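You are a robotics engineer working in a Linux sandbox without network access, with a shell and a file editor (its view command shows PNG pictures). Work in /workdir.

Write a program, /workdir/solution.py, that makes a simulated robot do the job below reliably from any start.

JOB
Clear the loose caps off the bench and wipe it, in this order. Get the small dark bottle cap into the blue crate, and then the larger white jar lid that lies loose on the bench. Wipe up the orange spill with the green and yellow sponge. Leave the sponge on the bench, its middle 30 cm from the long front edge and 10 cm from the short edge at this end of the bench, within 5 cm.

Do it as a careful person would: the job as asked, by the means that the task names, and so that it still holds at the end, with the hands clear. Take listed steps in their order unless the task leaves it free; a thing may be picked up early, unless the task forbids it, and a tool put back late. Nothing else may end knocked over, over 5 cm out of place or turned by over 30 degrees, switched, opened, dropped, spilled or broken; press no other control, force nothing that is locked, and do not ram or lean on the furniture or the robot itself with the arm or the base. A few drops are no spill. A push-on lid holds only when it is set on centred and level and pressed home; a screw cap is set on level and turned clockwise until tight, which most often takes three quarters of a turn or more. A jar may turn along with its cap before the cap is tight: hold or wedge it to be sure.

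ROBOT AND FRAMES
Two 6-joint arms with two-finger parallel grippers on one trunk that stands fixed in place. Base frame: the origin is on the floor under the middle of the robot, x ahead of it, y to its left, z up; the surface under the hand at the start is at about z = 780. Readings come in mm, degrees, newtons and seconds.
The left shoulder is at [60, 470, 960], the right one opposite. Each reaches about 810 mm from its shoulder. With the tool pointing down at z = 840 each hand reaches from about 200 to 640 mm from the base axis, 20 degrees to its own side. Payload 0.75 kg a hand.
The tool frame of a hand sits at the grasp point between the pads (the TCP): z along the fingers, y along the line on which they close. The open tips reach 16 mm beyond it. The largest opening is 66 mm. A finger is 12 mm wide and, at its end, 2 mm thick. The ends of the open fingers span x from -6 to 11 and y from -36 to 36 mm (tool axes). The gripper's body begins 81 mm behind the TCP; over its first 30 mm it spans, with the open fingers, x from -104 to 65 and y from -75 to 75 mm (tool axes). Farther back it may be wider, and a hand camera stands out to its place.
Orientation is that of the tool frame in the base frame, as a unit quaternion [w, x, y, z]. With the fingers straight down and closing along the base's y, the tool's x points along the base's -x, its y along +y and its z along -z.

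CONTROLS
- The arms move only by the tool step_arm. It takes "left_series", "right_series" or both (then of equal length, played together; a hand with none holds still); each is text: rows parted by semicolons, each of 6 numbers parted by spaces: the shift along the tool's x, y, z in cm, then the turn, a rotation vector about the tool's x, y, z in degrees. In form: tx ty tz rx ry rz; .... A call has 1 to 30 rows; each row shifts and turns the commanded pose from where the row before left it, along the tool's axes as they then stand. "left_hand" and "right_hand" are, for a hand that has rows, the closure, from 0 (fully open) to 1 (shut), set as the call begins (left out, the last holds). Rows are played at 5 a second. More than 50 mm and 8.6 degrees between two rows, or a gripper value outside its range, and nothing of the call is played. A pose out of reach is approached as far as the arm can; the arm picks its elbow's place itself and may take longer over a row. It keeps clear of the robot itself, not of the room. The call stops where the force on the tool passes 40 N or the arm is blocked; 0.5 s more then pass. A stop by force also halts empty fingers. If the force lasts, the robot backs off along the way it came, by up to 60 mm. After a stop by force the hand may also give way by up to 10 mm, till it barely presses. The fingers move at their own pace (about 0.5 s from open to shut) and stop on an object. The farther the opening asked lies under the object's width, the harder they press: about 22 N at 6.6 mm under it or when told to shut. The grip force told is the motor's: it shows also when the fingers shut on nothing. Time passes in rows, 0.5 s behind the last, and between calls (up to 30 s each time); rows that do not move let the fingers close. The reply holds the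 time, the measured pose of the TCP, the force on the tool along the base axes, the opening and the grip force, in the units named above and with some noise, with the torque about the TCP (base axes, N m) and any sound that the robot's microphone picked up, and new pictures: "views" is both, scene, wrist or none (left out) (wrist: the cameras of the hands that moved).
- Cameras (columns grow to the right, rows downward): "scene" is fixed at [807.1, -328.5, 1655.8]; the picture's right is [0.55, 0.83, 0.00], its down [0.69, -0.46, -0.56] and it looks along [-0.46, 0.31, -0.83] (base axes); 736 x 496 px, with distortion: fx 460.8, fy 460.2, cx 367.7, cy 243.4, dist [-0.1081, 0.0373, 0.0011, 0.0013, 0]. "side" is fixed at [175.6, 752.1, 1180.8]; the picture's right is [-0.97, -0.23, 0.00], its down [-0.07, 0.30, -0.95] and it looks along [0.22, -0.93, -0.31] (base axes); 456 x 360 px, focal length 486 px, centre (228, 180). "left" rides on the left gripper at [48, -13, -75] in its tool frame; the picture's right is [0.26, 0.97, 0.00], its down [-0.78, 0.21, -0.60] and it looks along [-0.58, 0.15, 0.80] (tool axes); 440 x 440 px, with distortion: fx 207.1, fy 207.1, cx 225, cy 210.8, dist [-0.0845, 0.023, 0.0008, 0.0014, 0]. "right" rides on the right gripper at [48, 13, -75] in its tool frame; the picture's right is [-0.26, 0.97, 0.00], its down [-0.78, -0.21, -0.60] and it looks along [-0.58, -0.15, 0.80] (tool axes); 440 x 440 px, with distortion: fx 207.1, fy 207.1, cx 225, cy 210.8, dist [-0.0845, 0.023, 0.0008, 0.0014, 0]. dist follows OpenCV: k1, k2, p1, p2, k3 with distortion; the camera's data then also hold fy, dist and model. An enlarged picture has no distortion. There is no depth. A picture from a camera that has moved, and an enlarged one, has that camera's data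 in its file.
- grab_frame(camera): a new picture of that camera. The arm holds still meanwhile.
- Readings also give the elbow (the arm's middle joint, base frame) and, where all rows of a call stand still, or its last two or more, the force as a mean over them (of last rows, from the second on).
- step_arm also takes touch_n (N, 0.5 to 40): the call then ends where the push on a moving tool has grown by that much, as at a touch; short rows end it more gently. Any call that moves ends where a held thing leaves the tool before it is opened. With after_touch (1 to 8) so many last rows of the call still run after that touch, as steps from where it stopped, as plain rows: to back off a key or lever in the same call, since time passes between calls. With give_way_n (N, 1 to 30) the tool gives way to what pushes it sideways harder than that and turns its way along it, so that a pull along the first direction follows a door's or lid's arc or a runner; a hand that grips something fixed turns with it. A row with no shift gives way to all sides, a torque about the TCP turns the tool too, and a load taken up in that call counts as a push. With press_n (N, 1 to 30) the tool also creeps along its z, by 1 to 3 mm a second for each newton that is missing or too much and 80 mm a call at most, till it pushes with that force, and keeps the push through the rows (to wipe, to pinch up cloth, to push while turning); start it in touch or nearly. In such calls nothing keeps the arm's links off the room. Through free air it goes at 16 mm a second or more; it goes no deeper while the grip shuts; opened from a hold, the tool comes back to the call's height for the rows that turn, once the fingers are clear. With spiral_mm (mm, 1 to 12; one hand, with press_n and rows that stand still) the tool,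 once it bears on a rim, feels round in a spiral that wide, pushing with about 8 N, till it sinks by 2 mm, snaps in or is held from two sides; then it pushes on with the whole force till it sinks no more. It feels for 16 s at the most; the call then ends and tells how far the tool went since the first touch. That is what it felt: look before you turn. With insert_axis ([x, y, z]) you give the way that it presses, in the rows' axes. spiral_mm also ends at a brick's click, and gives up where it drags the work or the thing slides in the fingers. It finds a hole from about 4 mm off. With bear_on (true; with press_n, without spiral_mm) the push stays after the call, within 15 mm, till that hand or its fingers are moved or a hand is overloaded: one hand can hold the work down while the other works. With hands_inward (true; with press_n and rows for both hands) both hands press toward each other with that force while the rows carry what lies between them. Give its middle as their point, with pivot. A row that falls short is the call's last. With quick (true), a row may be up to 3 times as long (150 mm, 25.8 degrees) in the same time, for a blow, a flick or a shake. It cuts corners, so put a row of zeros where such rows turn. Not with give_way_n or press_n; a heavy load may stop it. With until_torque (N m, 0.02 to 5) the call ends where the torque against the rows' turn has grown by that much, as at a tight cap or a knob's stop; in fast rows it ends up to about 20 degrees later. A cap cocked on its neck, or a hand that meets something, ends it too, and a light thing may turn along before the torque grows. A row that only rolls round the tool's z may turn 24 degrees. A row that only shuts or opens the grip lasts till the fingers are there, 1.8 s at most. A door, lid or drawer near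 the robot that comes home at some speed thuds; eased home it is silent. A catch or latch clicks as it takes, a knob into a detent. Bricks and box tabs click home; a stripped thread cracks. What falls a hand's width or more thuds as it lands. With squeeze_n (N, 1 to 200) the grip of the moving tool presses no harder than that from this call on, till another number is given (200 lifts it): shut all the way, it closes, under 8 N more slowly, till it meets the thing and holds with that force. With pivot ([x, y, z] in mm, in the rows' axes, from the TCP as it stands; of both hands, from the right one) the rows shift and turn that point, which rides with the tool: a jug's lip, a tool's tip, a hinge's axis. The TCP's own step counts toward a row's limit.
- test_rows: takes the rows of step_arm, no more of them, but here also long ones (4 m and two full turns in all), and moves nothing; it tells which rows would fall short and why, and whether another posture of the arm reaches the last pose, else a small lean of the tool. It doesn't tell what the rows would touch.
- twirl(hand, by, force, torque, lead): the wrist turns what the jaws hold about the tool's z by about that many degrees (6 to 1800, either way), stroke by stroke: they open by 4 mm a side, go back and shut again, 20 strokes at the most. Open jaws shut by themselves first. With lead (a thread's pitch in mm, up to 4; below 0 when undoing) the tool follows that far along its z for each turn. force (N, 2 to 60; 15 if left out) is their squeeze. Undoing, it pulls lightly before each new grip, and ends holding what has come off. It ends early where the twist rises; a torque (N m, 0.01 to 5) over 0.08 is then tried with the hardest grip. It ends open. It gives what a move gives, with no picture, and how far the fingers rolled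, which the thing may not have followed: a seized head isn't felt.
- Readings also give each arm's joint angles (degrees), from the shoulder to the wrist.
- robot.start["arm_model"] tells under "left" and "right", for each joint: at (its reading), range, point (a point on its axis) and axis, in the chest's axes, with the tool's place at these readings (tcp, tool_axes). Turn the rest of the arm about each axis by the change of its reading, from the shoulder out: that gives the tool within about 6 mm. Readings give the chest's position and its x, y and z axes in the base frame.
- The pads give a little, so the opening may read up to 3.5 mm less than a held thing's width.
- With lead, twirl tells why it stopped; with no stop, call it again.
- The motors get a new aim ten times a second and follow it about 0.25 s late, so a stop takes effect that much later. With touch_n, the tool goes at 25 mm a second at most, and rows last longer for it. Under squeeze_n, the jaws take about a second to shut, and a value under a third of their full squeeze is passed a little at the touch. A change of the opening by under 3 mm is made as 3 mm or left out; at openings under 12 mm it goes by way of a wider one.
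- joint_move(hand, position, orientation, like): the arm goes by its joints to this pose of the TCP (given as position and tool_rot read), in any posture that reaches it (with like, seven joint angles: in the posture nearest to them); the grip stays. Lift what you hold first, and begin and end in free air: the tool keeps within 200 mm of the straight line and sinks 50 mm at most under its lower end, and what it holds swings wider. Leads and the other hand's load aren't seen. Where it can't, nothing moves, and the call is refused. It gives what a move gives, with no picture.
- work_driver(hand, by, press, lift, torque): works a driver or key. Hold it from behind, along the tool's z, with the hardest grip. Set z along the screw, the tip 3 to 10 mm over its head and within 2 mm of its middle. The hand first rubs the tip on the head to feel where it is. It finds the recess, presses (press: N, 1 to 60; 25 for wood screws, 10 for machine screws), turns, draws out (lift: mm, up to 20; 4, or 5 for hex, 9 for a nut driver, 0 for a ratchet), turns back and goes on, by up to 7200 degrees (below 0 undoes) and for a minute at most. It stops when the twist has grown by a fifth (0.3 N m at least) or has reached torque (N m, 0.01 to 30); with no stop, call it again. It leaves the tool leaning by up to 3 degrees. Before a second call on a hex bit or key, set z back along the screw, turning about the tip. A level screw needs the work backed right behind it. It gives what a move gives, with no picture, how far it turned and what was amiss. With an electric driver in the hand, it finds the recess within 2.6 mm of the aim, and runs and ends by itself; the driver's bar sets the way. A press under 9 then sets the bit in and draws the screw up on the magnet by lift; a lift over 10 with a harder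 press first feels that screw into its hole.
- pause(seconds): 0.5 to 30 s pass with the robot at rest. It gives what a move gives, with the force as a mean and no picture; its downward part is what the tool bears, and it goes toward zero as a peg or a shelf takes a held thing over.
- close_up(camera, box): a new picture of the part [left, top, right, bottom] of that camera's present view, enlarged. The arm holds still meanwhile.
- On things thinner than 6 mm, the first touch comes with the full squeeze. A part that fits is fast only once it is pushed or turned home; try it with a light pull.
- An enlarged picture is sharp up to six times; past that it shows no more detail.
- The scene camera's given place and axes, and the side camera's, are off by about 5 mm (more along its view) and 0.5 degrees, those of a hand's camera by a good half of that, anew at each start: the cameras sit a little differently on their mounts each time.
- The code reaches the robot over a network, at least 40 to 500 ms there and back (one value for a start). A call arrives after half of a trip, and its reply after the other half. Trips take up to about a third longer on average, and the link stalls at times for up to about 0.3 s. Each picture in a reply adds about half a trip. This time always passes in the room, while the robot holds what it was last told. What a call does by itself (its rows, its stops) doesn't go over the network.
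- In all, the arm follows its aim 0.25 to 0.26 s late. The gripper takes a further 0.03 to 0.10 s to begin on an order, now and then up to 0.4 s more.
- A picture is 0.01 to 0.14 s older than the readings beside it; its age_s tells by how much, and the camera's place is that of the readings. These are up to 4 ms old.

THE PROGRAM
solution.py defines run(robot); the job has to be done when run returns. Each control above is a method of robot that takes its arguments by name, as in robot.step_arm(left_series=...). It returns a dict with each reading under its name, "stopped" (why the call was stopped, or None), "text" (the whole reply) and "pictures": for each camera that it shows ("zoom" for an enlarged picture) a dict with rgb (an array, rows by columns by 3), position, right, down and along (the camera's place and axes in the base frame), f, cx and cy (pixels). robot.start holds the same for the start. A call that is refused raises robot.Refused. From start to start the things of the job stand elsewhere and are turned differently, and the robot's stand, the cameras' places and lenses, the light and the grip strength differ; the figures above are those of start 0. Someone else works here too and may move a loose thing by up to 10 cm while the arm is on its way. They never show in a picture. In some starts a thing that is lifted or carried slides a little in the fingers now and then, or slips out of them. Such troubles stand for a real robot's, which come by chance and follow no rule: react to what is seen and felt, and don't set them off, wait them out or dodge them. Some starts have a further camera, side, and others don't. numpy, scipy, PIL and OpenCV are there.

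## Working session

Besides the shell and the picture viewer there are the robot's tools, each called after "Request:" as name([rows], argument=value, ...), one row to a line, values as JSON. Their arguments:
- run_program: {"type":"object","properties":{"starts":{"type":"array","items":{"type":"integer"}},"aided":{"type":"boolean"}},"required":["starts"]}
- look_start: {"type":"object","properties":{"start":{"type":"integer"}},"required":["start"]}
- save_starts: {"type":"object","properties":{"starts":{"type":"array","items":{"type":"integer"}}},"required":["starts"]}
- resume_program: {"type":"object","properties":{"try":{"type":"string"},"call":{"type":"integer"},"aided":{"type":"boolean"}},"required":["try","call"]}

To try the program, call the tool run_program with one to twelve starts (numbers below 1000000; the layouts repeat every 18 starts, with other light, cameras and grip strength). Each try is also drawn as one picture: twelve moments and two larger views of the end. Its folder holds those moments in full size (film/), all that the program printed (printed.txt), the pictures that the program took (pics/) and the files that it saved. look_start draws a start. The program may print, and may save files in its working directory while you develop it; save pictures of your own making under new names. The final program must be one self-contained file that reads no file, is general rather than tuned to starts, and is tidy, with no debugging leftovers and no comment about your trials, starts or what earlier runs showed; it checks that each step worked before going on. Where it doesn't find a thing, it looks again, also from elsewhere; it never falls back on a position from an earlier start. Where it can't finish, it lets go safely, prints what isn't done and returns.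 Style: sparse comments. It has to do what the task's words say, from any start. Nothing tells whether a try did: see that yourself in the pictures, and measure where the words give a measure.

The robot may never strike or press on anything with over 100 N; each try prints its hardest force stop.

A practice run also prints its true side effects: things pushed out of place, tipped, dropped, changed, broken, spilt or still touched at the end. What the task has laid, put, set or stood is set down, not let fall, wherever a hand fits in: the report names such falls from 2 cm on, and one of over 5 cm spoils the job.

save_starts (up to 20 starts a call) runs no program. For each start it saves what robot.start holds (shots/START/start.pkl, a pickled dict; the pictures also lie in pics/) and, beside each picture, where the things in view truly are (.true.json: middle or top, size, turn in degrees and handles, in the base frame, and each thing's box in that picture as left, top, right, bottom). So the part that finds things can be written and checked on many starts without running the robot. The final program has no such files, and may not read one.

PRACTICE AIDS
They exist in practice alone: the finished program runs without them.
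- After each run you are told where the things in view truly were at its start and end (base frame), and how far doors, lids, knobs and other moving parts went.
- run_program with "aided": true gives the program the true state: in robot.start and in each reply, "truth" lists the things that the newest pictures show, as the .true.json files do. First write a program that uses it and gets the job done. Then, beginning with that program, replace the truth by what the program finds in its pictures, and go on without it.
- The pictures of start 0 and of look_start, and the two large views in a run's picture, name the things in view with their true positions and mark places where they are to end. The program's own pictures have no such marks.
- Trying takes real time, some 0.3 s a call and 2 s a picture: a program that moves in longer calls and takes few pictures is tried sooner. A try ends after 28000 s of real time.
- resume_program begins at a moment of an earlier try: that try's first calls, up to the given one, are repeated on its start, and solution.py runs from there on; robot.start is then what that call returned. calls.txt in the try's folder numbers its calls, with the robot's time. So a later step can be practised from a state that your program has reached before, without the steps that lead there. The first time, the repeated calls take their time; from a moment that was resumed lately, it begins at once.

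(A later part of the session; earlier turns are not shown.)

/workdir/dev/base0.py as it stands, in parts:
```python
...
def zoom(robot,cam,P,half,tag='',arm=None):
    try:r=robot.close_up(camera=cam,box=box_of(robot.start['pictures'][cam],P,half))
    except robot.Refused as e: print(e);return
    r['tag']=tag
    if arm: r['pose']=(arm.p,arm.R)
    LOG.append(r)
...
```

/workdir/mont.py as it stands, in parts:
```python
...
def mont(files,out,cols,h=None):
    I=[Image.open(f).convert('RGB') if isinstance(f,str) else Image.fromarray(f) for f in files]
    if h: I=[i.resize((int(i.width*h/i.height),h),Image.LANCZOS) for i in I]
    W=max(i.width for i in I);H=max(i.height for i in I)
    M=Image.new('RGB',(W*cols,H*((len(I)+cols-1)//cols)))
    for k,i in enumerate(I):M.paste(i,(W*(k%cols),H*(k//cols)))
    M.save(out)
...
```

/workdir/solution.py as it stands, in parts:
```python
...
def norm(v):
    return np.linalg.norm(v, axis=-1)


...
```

Request:
run_program(starts=[61200,7202,90003,250006,815,3607,999999,123456,44113,540014,196,18017])

```text
start 61200: the program ran to its end; ended at 309 s after 124 calls; force stops 0; side effects: none; picture: runs/019_start61200/film.png
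truly, at the start (base frame, mm): lid middle [350.0, -20.0, 788.0], turned -90.0 degrees; sample crate middle [421.0, -221.0, 830.0], turned -99.0 degrees; lid middle [490.0, -20.0, 787.0], turned -90.0 degrees; sponge middle [370.0, 190.0, 796.0]; lab bench middle [727.0, -1615.0, 390.0], turned -90.0 degrees; sample bag middle [505.0, -167.0, 845.0], turned -9.0 degrees; sample bag middle [509.0, -182.0, 848.0], turned -9.0 degrees; sample bag middle [498.0, -216.0, 845.0], turned -9.0 degrees; sample bag middle [512.0, -205.0, 841.0], turned -9.0 degrees; sample bag middle [500.0, -240.0, 837.0], turned -9.0 degrees; sample bag middle [504.0, -253.0, 842.0], turned -9.0 degrees; sample bag middle [489.0, -274.0, 836.0], turned -9.0 degrees; drink bottle middle [680.0, -147.0, 892.0], turned -158.0 degrees
truly, at the end (base frame, mm): lid middle [402.0, -234.0, 792.0], turned -51.0 degrees; sample crate middle [421.0, -221.0, 830.0], turned -99.0 degrees; lid middle [332.0, -206.0, 791.0], turned 72.0 degrees; sponge middle [550.0, 165.0, 796.0]; lab bench middle [727.0, -1615.0, 390.0], turned -90.0 degrees; sample bag middle [338.0, -492.0, 783.0], turned 2.0 degrees; sample bag middle [382.0, -538.0, 790.0], turned -6.0 degrees; sample bag middle [411.0, -495.0, 783.0], turned 2.0 degrees; sample bag middle [489.0, -274.0, 836.0], turned -9.0 degrees; sample bag middle [504.0, -253.0, 842.0], turned -9.0 degrees; sample bag middle [500.0, -240.0, 837.0], turned -9.0 degrees; sample bag middle [498.0, -216.0, 845.0], turned -9.0 degrees; sample bag middle [512.0, -205.0, 841.0], turned -9.0 degrees; sample bag middle [509.0, -182.0, 848.0], turned -9.0 degrees; sample bag middle [505.0, -167.0, 845.0], turned -9.0 degrees; test order form middle [524.0, -460.0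, 780.0], its own corners [[493.0, -564.0, 780.0], [612.0, -523.0, 780.0], [554.0, -357.0, 780.0], [436.0, -397.0, 780.0]], 100% lying open
Done.

start 7202: the program ran to its end; ended at 308 s after 124 calls; force stops 0; side effects: none; picture: runs/019_start7202/film.png
truly, at the start (base frame, mm): lid middle [400.0, -20.0, 788.0], turned -90.0 degrees; sample crate middle [481.0, -193.0, 830.0], turned -96.0 degrees; lid middle [540.0, -20.0, 787.0], turned -90.0 degrees; sponge middle [435.0, 200.0, 796.0]; lab bench middle [777.0, -1615.0, 390.0], turned -90.0 degrees; sample bag middle [562.0, -134.0, 845.0], turned -6.0 degrees; sample bag middle [567.0, -149.0, 848.0], turned -6.0 degrees; sample bag middle [557.0, -184.0, 845.0], turned -6.0 degrees; sample bag middle [571.0, -172.0, 841.0], turned -6.0 degrees; sample bag middle [561.0, -208.0, 837.0], turned -6.0 degrees; sample bag middle [566.0, -220.0, 842.0], turned -6.0 degrees; sample bag middle [551.0, -242.0, 836.0], turned -6.0 degrees
truly, at the end (base frame, mm): lid middle [428.0, -247.0, 792.0], turned -111.0 degrees; sample crate middle [481.0, -193.0, 830.0], turned -96.0 degrees; lid middle [394.0, -182.0, 791.0], turned -36.0 degrees; sponge middle [601.0, 172.0, 796.0]; lab bench middle [777.0, -1615.0, 390.0], turned -90.0 degrees; sample bag middle [388.0, -492.0, 783.0], turned 2.0 degrees; sample bag middle [432.0, -538.0, 790.0], turned -6.0 degrees; sample bag middle [461.0, -495.0, 783.0], turned 2.0 degrees; sample bag middle [551.0, -242.0, 836.0], turned -6.0 degrees; sample bag middle [566.0, -220.0, 842.0], turned -6.0 degrees; sample bag middle [561.0, -208.0, 837.0], turned -6.0 degrees; sample bag middle [557.0, -184.0, 845.0], turned -6.0 degrees
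Done.

start 90003: the program ran to its end; ended at 282 s after 123 calls; force stops 0; side effects: none; picture: runs/019_start90003/film.png
truly, at the start (base frame, mm): lid middle [350.0, -20.0, 788.0], turned -90.0 degrees; sample crate middle [415.0, -209.0, 830.0], turned 91.0 degrees; lid middle [490.0, -20.0, 787.0], turned -90.0 degrees; sponge middle [381.0, 212.0, 796.0]; lab bench middle [727.0, -1615.0, 390.0], turned -90.0 degrees; sample bag middle [339.0, -169.0, 836.0], turned -179.0 degrees; sample bag middle [328.0, -192.0, 842.0], turned -179.0 degrees; sample bag middle [334.0, -204.0, 837.0], turned -179.0 degrees; sample bag middle [340.0, -227.0, 845.0], turned -179.0 degrees; sample bag middle [329.0, -240.0, 841.0], turned -179.0 degrees; sample bag middle [335.0, -263.0, 848.0], turned -179.0 degrees; sample bag middle [341.0, -277.0, 845.0], turned -179.0 degrees; drink bottle middle [660.0, -66.0, 892.0], turned -91.0 degrees; drinking glass middle [639.0, 71.0, 838.0], turned -90.0 degrees
truly, at the end (base frame, mm): lid middle [459.0, -149.0, 792.0], turned 61.0 degrees; sample crate middle [415.0, -209.0, 830.0], turned 91.0 degrees; lid middle [498.0, -207.0, 791.0], turned -54.0 degrees; sponge middle [541.0, 171.0, 796.0]; lab bench middle [727.0, -1615.0, 390.0], turned -90.0 degrees; sample bag middle [341.0, -277.0, 845.0], turned -179.0 degrees; sample bag middle [335.0, -263.0, 848.0], turned -179.0 degrees; sample bag middle [329.0, -240.0, 841.0], turned -179.0 degrees; sample bag middle [340.0, -227.0, 845.0], turned -179.0 degrees; sample bag middle [338.0, -492.0, 783.0], turned 2.0 degrees; sample bag middle [334.0, -204.0, 837.0], turned -179.0 degrees; sample bag middle [328.0, -192.0, 842.0], turned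 -179.0 degrees; sample bag middle [339.0, -169.0, 836.0], turned -179.0 degrees; sample bag middle [382.0, -538.0, 790.0], turned -6.0 degrees; sample bag middle [411.0, -495.0, 783.0], turned 2.0 degrees; test order form middle [524.0, -460.0, 780.0], its own corners [[494.0, -564.0, 780.0], [612.0, -523.0, 780.0], [554.0, -356.0, 780.0], [436.0, -397.0, 780.0]], 100% lying open
Done.

start 250006: the program ran to its end; ended at 226 s after 98 calls; force stops 0; side effects: none; picture: runs/019_start250006/film.png
truly, at the start (base frame, mm): lid middle [350.0, -70.0, 788.0], turned -90.0 degrees; sample crate middle [392.0, -259.0, 830.0], turned 75.0 degrees; lid middle [490.0, -70.0, 787.0], turned -90.0 degrees; sponge middle [421.0, 154.0, 796.0]; lab bench middle [727.0, -1665.0, 390.0], turned -90.0 degrees; sample bag middle [313.0, -219.0, 842.0], turned 165.0 degrees; sample bag middle [330.0, -200.0, 836.0], turned 165.0 degrees; sample bag middle [315.0, -232.0, 837.0], turned 165.0 degrees; sample bag middle [315.0, -256.0, 845.0], turned 165.0 degrees; sample bag middle [300.0, -266.0, 841.0], turned 165.0 degrees; sample bag middle [300.0, -289.0, 848.0], turned 165.0 degrees; sample bag middle [302.0, -304.0, 845.0], turned 165.0 degrees; drink bottle middle [706.0, -168.0, 892.0], turned 92.0 degrees; drinking glass middle [639.0, 21.0, 838.0], turned -90.0 degrees
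truly, at the end (base frame, mm): lid middle [425.0, -253.0, 792.0], turned 144.0 degrees; sample crate middle [392.0, -259.0, 830.0], turned 75.0 degrees; lid middle [476.0, -281.0, 791.0], turned 144.0 degrees; sponge middle [548.0, 117.0, 796.0]; lab bench middle [727.0, -1665.0, 390.0], turned -90.0 degrees; sample bag middle [302.0, -304.0, 845.0], turned 165.0 degrees; sample bag middle [300.0, -289.0, 848.0], turned 165.0 degrees; sample bag middle [300.0, -266.0, 841.0], turned 165.0 degrees; sample bag middle [315.0, -256.0, 845.0], turned 165.0 degrees; sample bag middle [315.0, -232.0, 837.0], turned 165.0 degrees; sample bag middle [313.0, -219.0, 842.0], turned 165.0 degrees; sample bag middle [330.0, -200.0, 836.0], turned 165.0 degrees; sample bag middle [338.0, -542.0, 783.0], turned 2.0 degrees; sample bag middle [411.0, -545.0, 783.0], turned 2.0 degrees; sample bag middle [382.0, -588.0, 790.0], turned -6.0 degrees; test order form middle [524.0, -510.0, 780.0], its own corners [[494.0, -614.0, 780.0], [612.0, -573.0, 780.0], [554.0, -406.0, 780.0], [436.0, -447.0, 780.0]], 100% lying open
Done.

start 815: the program ran to its end; ended at 239 s after 99 calls; force stops 0; side effects: none; picture: runs/019_start815/film.png
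truly, at the start (base frame, mm): lid middle [350.0, -20.0, 788.0], turned -90.0 degrees; sample crate middle [421.0, -221.0, 830.0], turned -99.0 degrees; lid middle [490.0, -20.0, 787.0], turned -90.0 degrees; sponge middle [304.0, 104.0, 796.0]; lab bench middle [727.0, -1615.0, 390.0], turned -90.0 degrees; sample bag middle [505.0, -167.0, 845.0], turned -9.0 degrees; sample bag middle [509.0, -182.0, 848.0], turned -9.0 degrees; sample bag middle [498.0, -216.0, 845.0], turned -9.0 degrees; sample bag middle [512.0, -205.0, 841.0], turned -9.0 degrees; sample bag middle [500.0, -240.0, 837.0], turned -9.0 degrees; sample bag middle [504.0, -253.0, 842.0], turned -9.0 degrees; sample bag middle [489.0, -274.0, 836.0], turned -9.0 degrees; drinking glass middle [639.0, 71.0, 838.0], turned -90.0 degrees; drink bottle middle [647.0, -116.0, 892.0], turned -161.0 degrees
truly, at the end (base frame, mm): lid middle [397.0, -224.0, 792.0], turned -44.0 degrees; sample crate middle [421.0, -221.0, 830.0], turned -99.0 degrees; lid middle [333.0, -211.0, 791.0], turned 109.0 degrees; sponge middle [543.0, 170.0, 796.0]; lab bench middle [727.0, -1615.0, 390.0], turned -90.0 degrees; sample bag middle [338.0, -492.0, 783.0], turned 2.0 degrees; sample bag middle [382.0, -538.0, 790.0], turned -6.0 degrees; sample bag middle [411.0, -495.0, 783.0], turned 2.0 degrees; sample bag middle [489.0, -274.0, 836.0], turned -9.0 degrees; sample bag middle [504.0, -253.0, 842.0], turned -9.0 degrees; sample bag middle [500.0, -240.0, 837.0], turned -9.0 degrees; sample bag middle [498.0, -216.0, 845.0], turned -9.0 degrees; test order form middle [524.0, -460.0, 780.0], its own corners [[493.0, -564.0, 780.0], [612.0, -523.0, 780.0], [554.0, -357.0, 780.0], [436.0, -397.0, 780.0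]], 100% lying open; sample bag middle [512.0, -205.0, 841.0], turned -9.0 degrees; sample bag middle [509.0, -182.0, 848.0], turned -9.0 degrees; sample bag middle [505.0, -167.0, 845.0], turned -9.0 degrees
Done.

start 3607: the program ran to its end; ended at 252 s after 96 calls; force stops 0; side effects: none; picture: runs/019_start3607/film.png
truly, at the start (base frame, mm): lid middle [350.0, -70.0, 788.0], turned -90.0 degrees; sample crate middle [421.0, -271.0, 830.0], turned -99.0 degrees; lid middle [490.0, -70.0, 787.0], turned -90.0 degrees; sponge middle [443.0, 136.0, 796.0]; lab bench middle [727.0, -1665.0, 390.0], turned -90.0 degrees; sample bag middle [505.0, -217.0, 845.0], turned -9.0 degrees; sample bag middle [509.0, -232.0, 848.0], turned -9.0 degrees; sample bag middle [498.0, -266.0, 845.0], turned -9.0 degrees; sample bag middle [512.0, -255.0, 841.0], turned -9.0 degrees; drink bottle middle [588.0, -80.0, 892.0], turned -124.0 degrees; sample bag middle [500.0, -290.0, 837.0], turned -9.0 degrees; sample bag middle [504.0, -303.0, 842.0], turned -9.0 degrees; sample bag middle [489.0, -324.0, 836.0], turned -9.0 degrees; drinking glass middle [639.0, 21.0, 838.0], turned -90.0 degrees
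truly, at the end (base frame, mm): lid middle [360.0, -322.0, 792.0], turned -112.0 degrees; sample crate middle [421.0, -271.0, 830.0], turned -99.0 degrees; lid middle [401.0, -239.0, 791.0], turned -53.0 degrees; sponge middle [537.0, 122.0, 796.0]; lab bench middle [727.0, -1665.0, 390.0], turned -90.0 degrees; sample bag middle [338.0, -542.0, 783.0], turned 2.0 degrees; sample bag middle [489.0, -324.0, 836.0], turned -9.0 degrees; sample bag middle [504.0, -303.0, 842.0], turned -9.0 degrees; sample bag middle [500.0, -290.0, 837.0], turned -9.0 degrees; sample bag middle [498.0, -266.0, 845.0], turned -9.0 degrees; sample bag middle [411.0, -545.0, 783.0], turned 2.0 degrees; sample bag middle [382.0, -588.0, 790.0], turned -6.0 degrees; sample bag middle [512.0, -255.0, 841.0], turned -9.0 degrees; sample bag middle [509.0, -232.0, 848.0], turned -9.0 degrees; sample bag middle [505.0, -217.0, 845.0], turned -9.0 degrees; test order form middle [524.0, -510.0, 780.0], its own corners [[494.0, -614.0, 780.0], [612.0, -573.0, 780.0], [554.0, -406.0, 780.0], [436.0, -447.0, 780.0]], 100% lying open
Done.

start 999999: the program ran to its end; ended at 295 s after 126 calls; force stops 0; side effects: none; picture: runs/019_start999999/film.png
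truly, at the start (base frame, mm): lid middle [350.0, -20.0, 788.0], turned -90.0 degrees; sample crate middle [404.0, -201.0, 830.0], turned -84.0 degrees; lid middle [490.0, -20.0, 787.0], turned -90.0 degrees; sponge middle [363.0, 175.0, 796.0]; lab bench middle [727.0, -1615.0, 390.0], turned -90.0 degrees; sample bag middle [471.0, -127.0, 845.0], turned 6.0 degrees; sample bag middle [479.0, -140.0, 848.0], turned 6.0 degrees; sample bag middle [477.0, -177.0, 845.0], turned 6.0 degrees; sample bag middle [487.0, -162.0, 841.0], turned 6.0 degrees; sample bag middle [485.0, -199.0, 837.0], turned 6.0 degrees; sample bag middle [493.0, -210.0, 842.0], turned 6.0 degrees; sample bag middle [483.0, -234.0, 836.0], turned 6.0 degrees; drink bottle middle [658.0, -47.0, 892.0], turned -148.0 degrees; drinking glass middle [639.0, 71.0, 838.0], turned -90.0 degrees
truly, at the end (base frame, mm): lid middle [365.0, -267.0, 792.0], turned -88.0 degrees; sample crate middle [404.0, -201.0, 830.0], turned -84.0 degrees; lid middle [317.0, -211.0, 791.0], turned 175.0 degrees; sponge middle [546.0, 177.0, 796.0]; lab bench middle [727.0, -1615.0, 390.0], turned -90.0 degrees; sample bag middle [338.0, -492.0, 783.0], turned 2.0 degrees; sample bag middle [382.0, -538.0, 790.0], turned -6.0 degrees; sample bag middle [411.0, -495.0, 783.0], turned 2.0 degrees; sample bag middle [483.0, -234.0, 836.0], turned 6.0 degrees; sample bag middle [493.0, -210.0, 842.0], turned 6.0 degrees; sample bag middle [485.0, -199.0, 837.0], turned 6.0 degrees; sample bag middle [477.0, -177.0, 845.0], turned 6.0 degrees; test order form middle [524.0, -460.0, 780.0], its own corners [[494.0, -564.0, 780.0], [612.0, -523.0, 780.0], [554.0, -356.0, 780.0], [436.0, -397.0, 780.0]], 100% lying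 open; sample bag middle [487.0, -162.0, 841.0], turned 6.0 degrees; sample bag middle [479.0, -140.0, 848.0], turned 6.0 degrees; sample bag middle [471.0, -127.0, 845.0], turned 6.0 degrees
Done.

start 123456: the program ran to its end; ended at 357 s after 148 calls; force stops 0; side effects: none; picture: runs/019_start123456/film.png
truly, at the start (base frame, mm): lid middle [350.0, 30.0, 788.0], turned -90.0 degrees; sample crate middle [372.0, -132.0, 830.0], turned 90.0 degrees; lid middle [490.0, 30.0, 787.0], turned -90.0 degrees; sponge middle [425.0, 282.0, 796.0]; lab bench middle [727.0, -1565.0, 390.0], turned -90.0 degrees; sample bag middle [285.0, -113.0, 842.0], turned 180.0 degrees; sample bag middle [297.0, -90.0, 836.0], turned 180.0 degrees; sample bag middle [297.0, -148.0, 845.0], turned 180.0 degrees; sample bag middle [291.0, -125.0, 837.0], turned 180.0 degrees; sample bag middle [285.0, -162.0, 841.0], turned 180.0 degrees; sample bag middle [291.0, -184.0, 848.0], turned 180.0 degrees; sample bag middle [297.0, -198.0, 845.0], turned 180.0 degrees; drinking glass middle [639.0, 121.0, 838.0], turned -90.0 degrees; drink bottle middle [644.0, -19.0, 892.0], turned 123.0 degrees
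truly, at the end (base frame, mm): lid middle [396.0, -118.0, 792.0], turned 20.0 degrees; sample crate middle [372.0, -132.0, 830.0], turned 90.0 degrees; lid middle [462.0, -136.0, 791.0], turned -124.0 degrees; sponge middle [550.0, 218.0, 796.0]; lab bench middle [727.0, -1565.0, 390.0], turned -90.0 degrees; sample bag middle [338.0, -442.0, 783.0], turned 2.0 degrees; sample bag middle [297.0, -198.0, 845.0], turned 180.0 degrees; sample bag middle [291.0, -184.0, 848.0], turned 180.0 degrees; sample bag middle [382.0, -488.0, 790.0], turned -6.0 degrees; sample bag middle [285.0, -162.0, 841.0], turned 180.0 degrees; sample bag middle [411.0, -445.0, 783.0], turned 2.0 degrees; sample bag middle [297.0, -148.0, 845.0], turned 180.0 degrees; sample bag middle [291.0, -125.0, 837.0], turned 180.0 degrees; sample bag middle [285.0, -113.0, 842.0], turned 180.0 degrees; sample bag middle [297.0, -90.0, 836.0], turned 180.0 degrees; test order form middle [524.0, -410.0, 780.0], its own corners [[493.0, -514.0, 780.0], [612.0, -473.0, 780.0], [554.0, -307.0, 780.0], [436.0, -347.0, 780.0]], 100% lying open
Done.

start 44113: the program ran to its end; ended at 284 s after 124 calls; force stops 0; side effects: none; picture: runs/019_start44113/film.png
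truly, at the start (base frame, mm): lid middle [400.0, 30.0, 788.0], turned -90.0 degrees; sample crate middle [439.0, -158.0, 830.0], turned 99.0 degrees; lid middle [540.0, 30.0, 787.0], turned -90.0 degrees; sponge middle [508.0, 248.0, 796.0]; lab bench middle [777.0, -1565.0, 390.0], turned -90.0 degrees; sample bag middle [358.0, -129.0, 836.0], turned -171.0 degrees; sample bag middle [350.0, -153.0, 842.0], turned -171.0 degrees; sample bag middle [358.0, -164.0, 837.0], turned -171.0 degrees; sample bag middle [367.0, -186.0, 845.0], turned -171.0 degrees; sample bag middle [358.0, -201.0, 841.0], turned -171.0 degrees; sample bag middle [367.0, -223.0, 848.0], turned -171.0 degrees; sample bag middle [375.0, -235.0, 845.0], turned -171.0 degrees; drink bottle middle [669.0, 24.0, 892.0], turned -70.0 degrees
truly, at the end (base frame, mm): lid middle [460.0, -140.0, 792.0], turned 79.0 degrees; sample crate middle [439.0, -158.0, 830.0], turned 99.0 degrees; lid middle [526.0, -144.0, 791.0], turned -98.0 degrees; sponge middle [593.0, 217.0, 796.0]; lab bench middle [777.0, -1565.0, 390.0], turned -90.0 degrees; sample bag middle [375.0, -235.0, 845.0], turned -171.0 degrees; sample bag middle [367.0, -223.0, 848.0], turned -171.0 degrees; sample bag middle [388.0, -442.0, 783.0], turned 2.0 degrees; sample bag middle [358.0, -201.0, 841.0], turned -171.0 degrees; sample bag middle [367.0, -186.0, 845.0], turned -171.0 degrees; sample bag middle [432.0, -488.0, 790.0], turned -6.0 degrees; sample bag middle [358.0, -164.0, 837.0], turned -171.0 degrees; sample bag middle [461.0, -445.0, 783.0], turned 2.0 degrees; sample bag middle [350.0, -153.0, 842.0], turned -171.0 degrees; sample bag middle [358.0, -129.0, 836.0], turned -171.0 degrees; test order form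 middle [574.0, -410.0, 780.0], its own corners [[544.0, -514.0, 780.0], [662.0, -473.0, 780.0], [604.0, -306.0, 780.0], [486.0, -347.0, 780.0]], 100% lying open
Done.

start 540014: the program ran to its end; ended at 304 s after 120 calls; force stops 0; side effects: none; picture: runs/019_start540014/film.png
truly, at the start (base frame, mm): lid middle [350.0, 30.0, 788.0], turned -90.0 degrees; sample crate middle [407.0, -145.0, 830.0], turned 95.0 degrees; lid middle [490.0, 30.0, 787.0], turned -90.0 degrees; sponge middle [306.0, 285.0, 796.0]; lab bench middle [727.0, -1565.0, 390.0], turned -90.0 degrees; sample bag middle [319.0, -134.0, 842.0], turned -175.0 degrees; sample bag middle [329.0, -110.0, 836.0], turned -175.0 degrees; sample bag middle [326.0, -146.0, 837.0], turned -175.0 degrees; sample bag middle [334.0, -168.0, 845.0], turned -175.0 degrees; sample bag middle [323.0, -183.0, 841.0], turned -175.0 degrees; sample bag middle [331.0, -205.0, 848.0], turned -175.0 degrees; sample bag middle [338.0, -218.0, 845.0], turned -175.0 degrees
truly, at the end (base frame, mm): lid middle [450.0, -98.0, 792.0], turned 54.0 degrees; sample crate middle [407.0, -145.0, 830.0], turned 95.0 degrees; lid middle [490.0, -139.0, 791.0], turned -166.0 degrees; sponge middle [549.0, 216.0, 796.0]; lab bench middle [727.0, -1565.0, 390.0], turned -90.0 degrees; sample bag middle [338.0, -442.0, 783.0], turned 2.0 degrees; sample bag middle [338.0, -218.0, 845.0], turned -175.0 degrees; sample bag middle [331.0, -205.0, 848.0], turned -175.0 degrees; sample bag middle [323.0, -183.0, 841.0], turned -175.0 degrees; sample bag middle [382.0, -488.0, 790.0], turned -6.0 degrees; sample bag middle [411.0, -445.0, 783.0], turned 2.0 degrees; sample bag middle [334.0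, -168.0, 845.0], turned -175.0 degrees; sample bag middle [326.0, -145.0, 837.0], turned -175.0 degrees; sample bag middle [319.0, -134.0, 842.0], turned -175.0 degrees; sample bag middle [329.0, -110.0, 836.0], turned -175.0 degrees; test order form middle [524.0, -410.0, 780.0], its own corners [[493.0, -514.0, 780.0], [612.0, -473.0, 780.0], [554.0, -307.0, 780.0], [436.0, -347.0, 780.0]], 100% lying open
Done.

start 196: the program ran to its end; ended at 306 s after 124 calls; force stops 0; side effects: none; picture: runs/019_start196/film.png
truly, at the start (base frame, mm): lid middle [350.0, -20.0, 788.0], turned -90.0 degrees; sample crate middle [405.0, -192.0, 830.0], turned -95.0 degrees; lid middle [490.0, -20.0, 787.0], turned -90.0 degrees; sponge middle [337.0, 178.0, 796.0]; lab bench middle [727.0, -1615.0, 390.0], turned -90.0 degrees; sample bag middle [486.0, -133.0, 845.0], turned -5.0 degrees; sample bag middle [490.0, -147.0, 848.0], turned -5.0 degrees; sample bag middle [481.0, -183.0, 845.0], turned -5.0 degrees; sample bag middle [494.0, -170.0, 841.0], turned -5.0 degrees; sample bag middle [485.0, -206.0, 837.0], turned -5.0 degrees; sample bag middle [490.0, -219.0, 842.0], turned -5.0 degrees; sample bag middle [476.0, -240.0, 836.0], turned -5.0 degrees; drink bottle middle [650.0, -126.0, 892.0], turned 160.0 degrees; drinking glass middle [639.0, 71.0, 838.0], turned -90.0 degrees
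truly, at the end (base frame, mm): lid middle [373.0, -204.0, 792.0], turned -34.0 degrees; sample crate middle [405.0, -192.0, 830.0], turned -95.0 degrees; lid middle [317.0, -182.0, 791.0], turned 164.0 degrees; sponge middle [545.0, 174.0, 796.0]; lab bench middle [727.0, -1615.0, 390.0], turned -90.0 degrees; sample bag middle [338.0, -492.0, 783.0], turned 2.0 degrees; sample bag middle [382.0, -538.0, 790.0], turned -6.0 degrees; sample bag middle [411.0, -495.0, 783.0], turned 2.0 degrees; sample bag middle [476.0, -240.0, 836.0], turned -5.0 degrees; sample bag middle [490.0, -219.0, 842.0], turned -5.0 degrees; sample bag middle [485.0, -206.0, 837.0], turned -5.0 degrees; sample bag middle [481.0, -183.0, 845.0], turned -5.0 degrees; sample bag middle [494.0, -170.0, 841.0], turned -5.0 degrees; test order form middle [524.0, -460.0, 780.0], its own corners [[493.0, -564.0, 780.0], [612.0, -523.0, 780.0], [554.0, -357.0, 780.0], [436.0, -397.0, 780.0]], 100% lying open; sample bag middle [490.0, -147.0, 848.0], turned -5.0 degrees; sample bag middle [486.0, -133.0, 845.0], turned -5.0 degrees
Done.

start 18017: the program ran to its end; ended at 282 s after 128 calls; force stops 0; side effects: none; picture: runs/019_start18017/film.png
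truly, at the start (base frame, mm): lid middle [350.0, -20.0, 788.0], turned -90.0 degrees; sample crate middle [384.0, -205.0, 830.0], turned 83.0 degrees; lid middle [490.0, -20.0, 787.0], turned -90.0 degrees; sponge middle [299.0, 221.0, 796.0]; lab bench middle [727.0, -1615.0, 390.0], turned -90.0 degrees; sample bag middle [300.0, -176.0, 842.0], turned 173.0 degrees; sample bag middle [315.0, -155.0, 836.0], turned 173.0 degrees; sample bag middle [304.0, -188.0, 837.0], turned 173.0 degrees; sample bag middle [308.0, -212.0, 845.0], turned 173.0 degrees; sample bag middle [294.0, -224.0, 841.0], turned 173.0 degrees; sample bag middle [297.0, -247.0, 848.0], turned 173.0 degrees; sample bag middle [301.0, -262.0, 845.0], turned 173.0 degrees; drink bottle middle [663.0, -42.0, 892.0], turned -152.0 degrees
truly, at the end (base frame, mm): lid middle [438.0, -148.0, 792.0], turned 71.0 degrees; sample crate middle [384.0, -205.0, 830.0], turned 83.0 degrees; lid middle [472.0, -218.0, 791.0], turned -29.0 degrees; sponge middle [551.0, 172.0, 796.0]; lab bench middle [727.0, -1615.0, 390.0], turned -90.0 degrees; sample bag middle [301.0, -262.0, 845.0], turned 173.0 degrees; sample bag middle [297.0, -247.0, 848.0], turned 173.0 degrees; sample bag middle [294.0, -224.0, 841.0], turned 173.0 degrees; sample bag middle [338.0, -492.0, 783.0], turned 2.0 degrees; sample bag middle [308.0, -212.0, 845.0], turned 173.0 degrees; sample bag middle [304.0, -188.0, 837.0], turned 173.0 degrees; sample bag middle [382.0, -538.0, 790.0], turned -6.0 degrees; sample bag middle [300.0, -176.0, 842.0], turned 173.0 degrees; sample bag middle [411.0, -495.0, 783.0], turned 2.0 degrees; sample bag middle [315.0, -155.0, 836.0], turned 173.0 degrees; test order form middle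 [524.0, -460.0, 780.0], its own corners [[494.0, -564.0, 780.0], [612.0, -523.0, 780.0], [554.0, -356.0, 780.0], [436.0, -397.0, 780.0]], 100% lying open
Done.
```

```bash
cd /workdir; ls runs/019_start196 runs/019_start196/film; ls runs/019_start196/pics | tail -12; cat mont.py; cat runs/019*/printed.txt | sort | uniq -c
```

```text
runs/019_start196:
calls.txt
film
film.png
pics
printed.txt
solution.py

runs/019_start196/film:
00_0s.png
01_18s.png
02_46s.png
03_59s.png
04_77s.png
05_97s.png
06_126s.png
07_152s.png
08_185s.png
09_206s.png
10_263s.png
11_306s.png
140_left.json
140_left.png
146_left.json
146_left.png
150_left.json
150_left.png
151_scene.json
151_scene.png
153_zoom.json
153_zoom.png
154_left.json
154_left.png
import sys
from PIL import Image
def mont(files,out,cols,h=None):
    I=[Image.open(f).convert('RGB') if isinstance(f,str) else Image.fromarray(f) for f in files]
    if h: I=[i.resize((int(i.width*h/i.height),h),Image.LANCZOS) for i in I]
    W=max(i.width for i in I);H=max(i.height for i in I)
    M=Image.new('RGB',(W*cols,H*((len(I)+cols-1)//cols)))
    for k,i in enumerate(I):M.paste(i,(W*(k%cols),H*(k//cols)))
    M.save(out)
if __name__=='__main__':
    mont(sys.argv[4:],sys.argv[1],int(sys.argv[2]),int(sys.argv[3]))
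     12 Done.
```

View /workdir/runs/019_start123456/film.png

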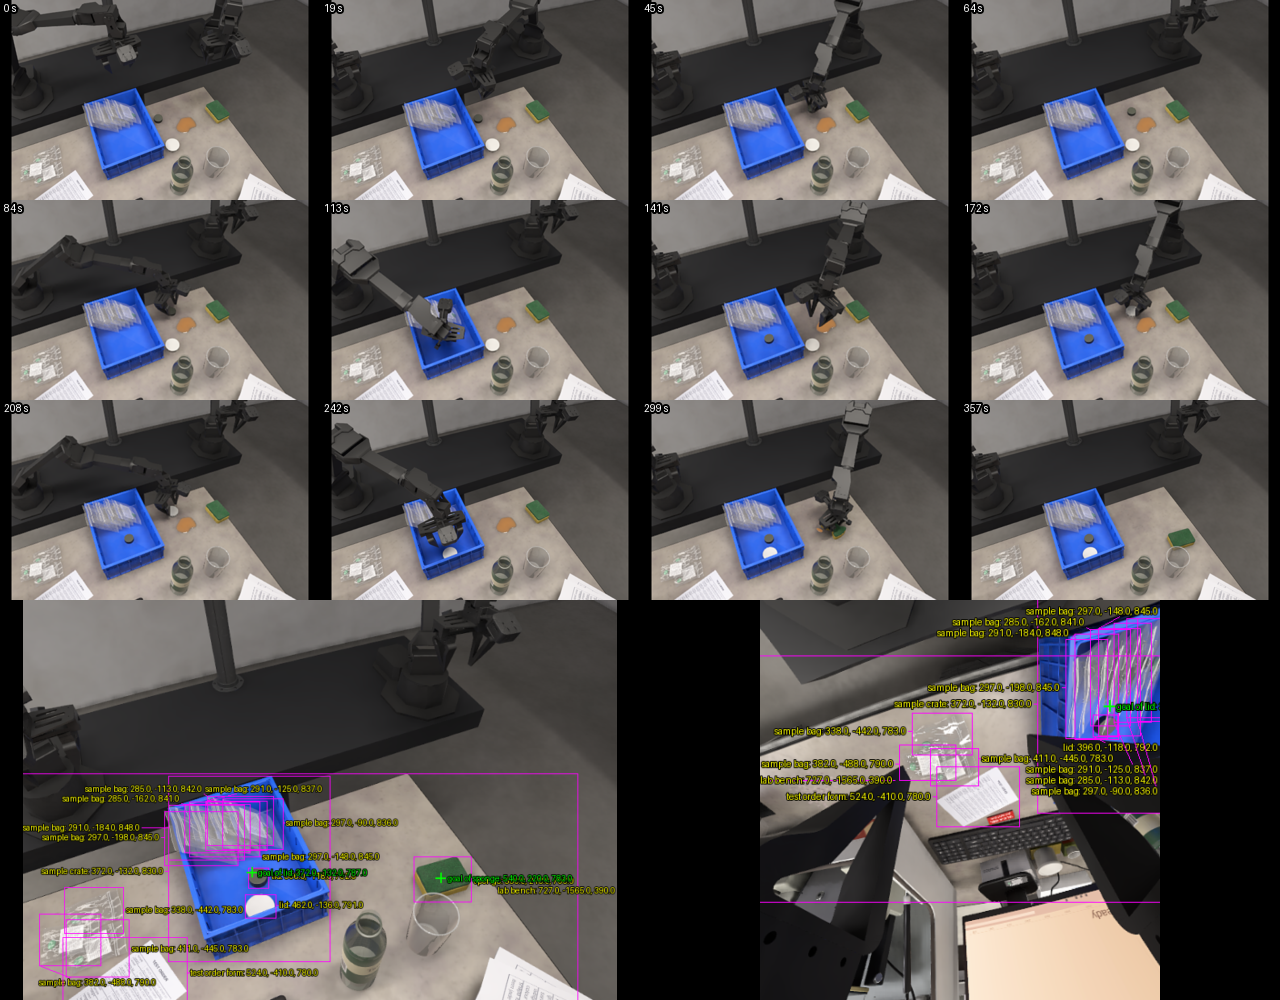

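```bash
cd /workdir && python - <<'E'
import glob,numpy as np
from PIL import Image,ImageDraw
from mont import mont
S=[61200, 7202, 90003, 250006, 815, 3607, 999999, 123456, 44113, 540014, 196, 18017]
def lab(f,s):
    i=Image.open(f).convert('RGB');i=i.resize((int(i.width*300/i.height),300),Image.LANCZOS);ImageDraw.Draw(i).text((4,4),str(s),fill=(255,255,0));return np.array(i)
mont([lab(sorted(glob.glob(f'runs/019_start{s}/film/*.png'))[-1],s) for s in S],'/tmp/a.png',4)
mont([lab(sorted(glob.glob(f'runs/019_start{s}/pics/*zoom.png'))[-1],s) for s in S],'/tmp/b.png',4)
sp=np.array([(550,165),(601,172),(541,171),(548,117),(543,170),(537,122),(546,177),(550,218),(593,217),(549,216),(545,174),(551,172)])
be=np.array([(727,-1615),(777,-1615),(727,-1615),(727,-1665),(727,-1615),(727,-1665),(727,-1615),(727,-1565),(777,-1565),(727,-1565),(727,-1615),(727,-1615)])
print(np.linalg.norm(sp-(be-(727,-1615)+(540,170)),axis=1).round(1))
E
cmp solution.py runs/019_start196/solution.py && echo same
```

```text
[11.2 11.2  1.4  8.5  3.   3.6  9.2 10.2  4.2  9.8  6.4 11.2]
same
```

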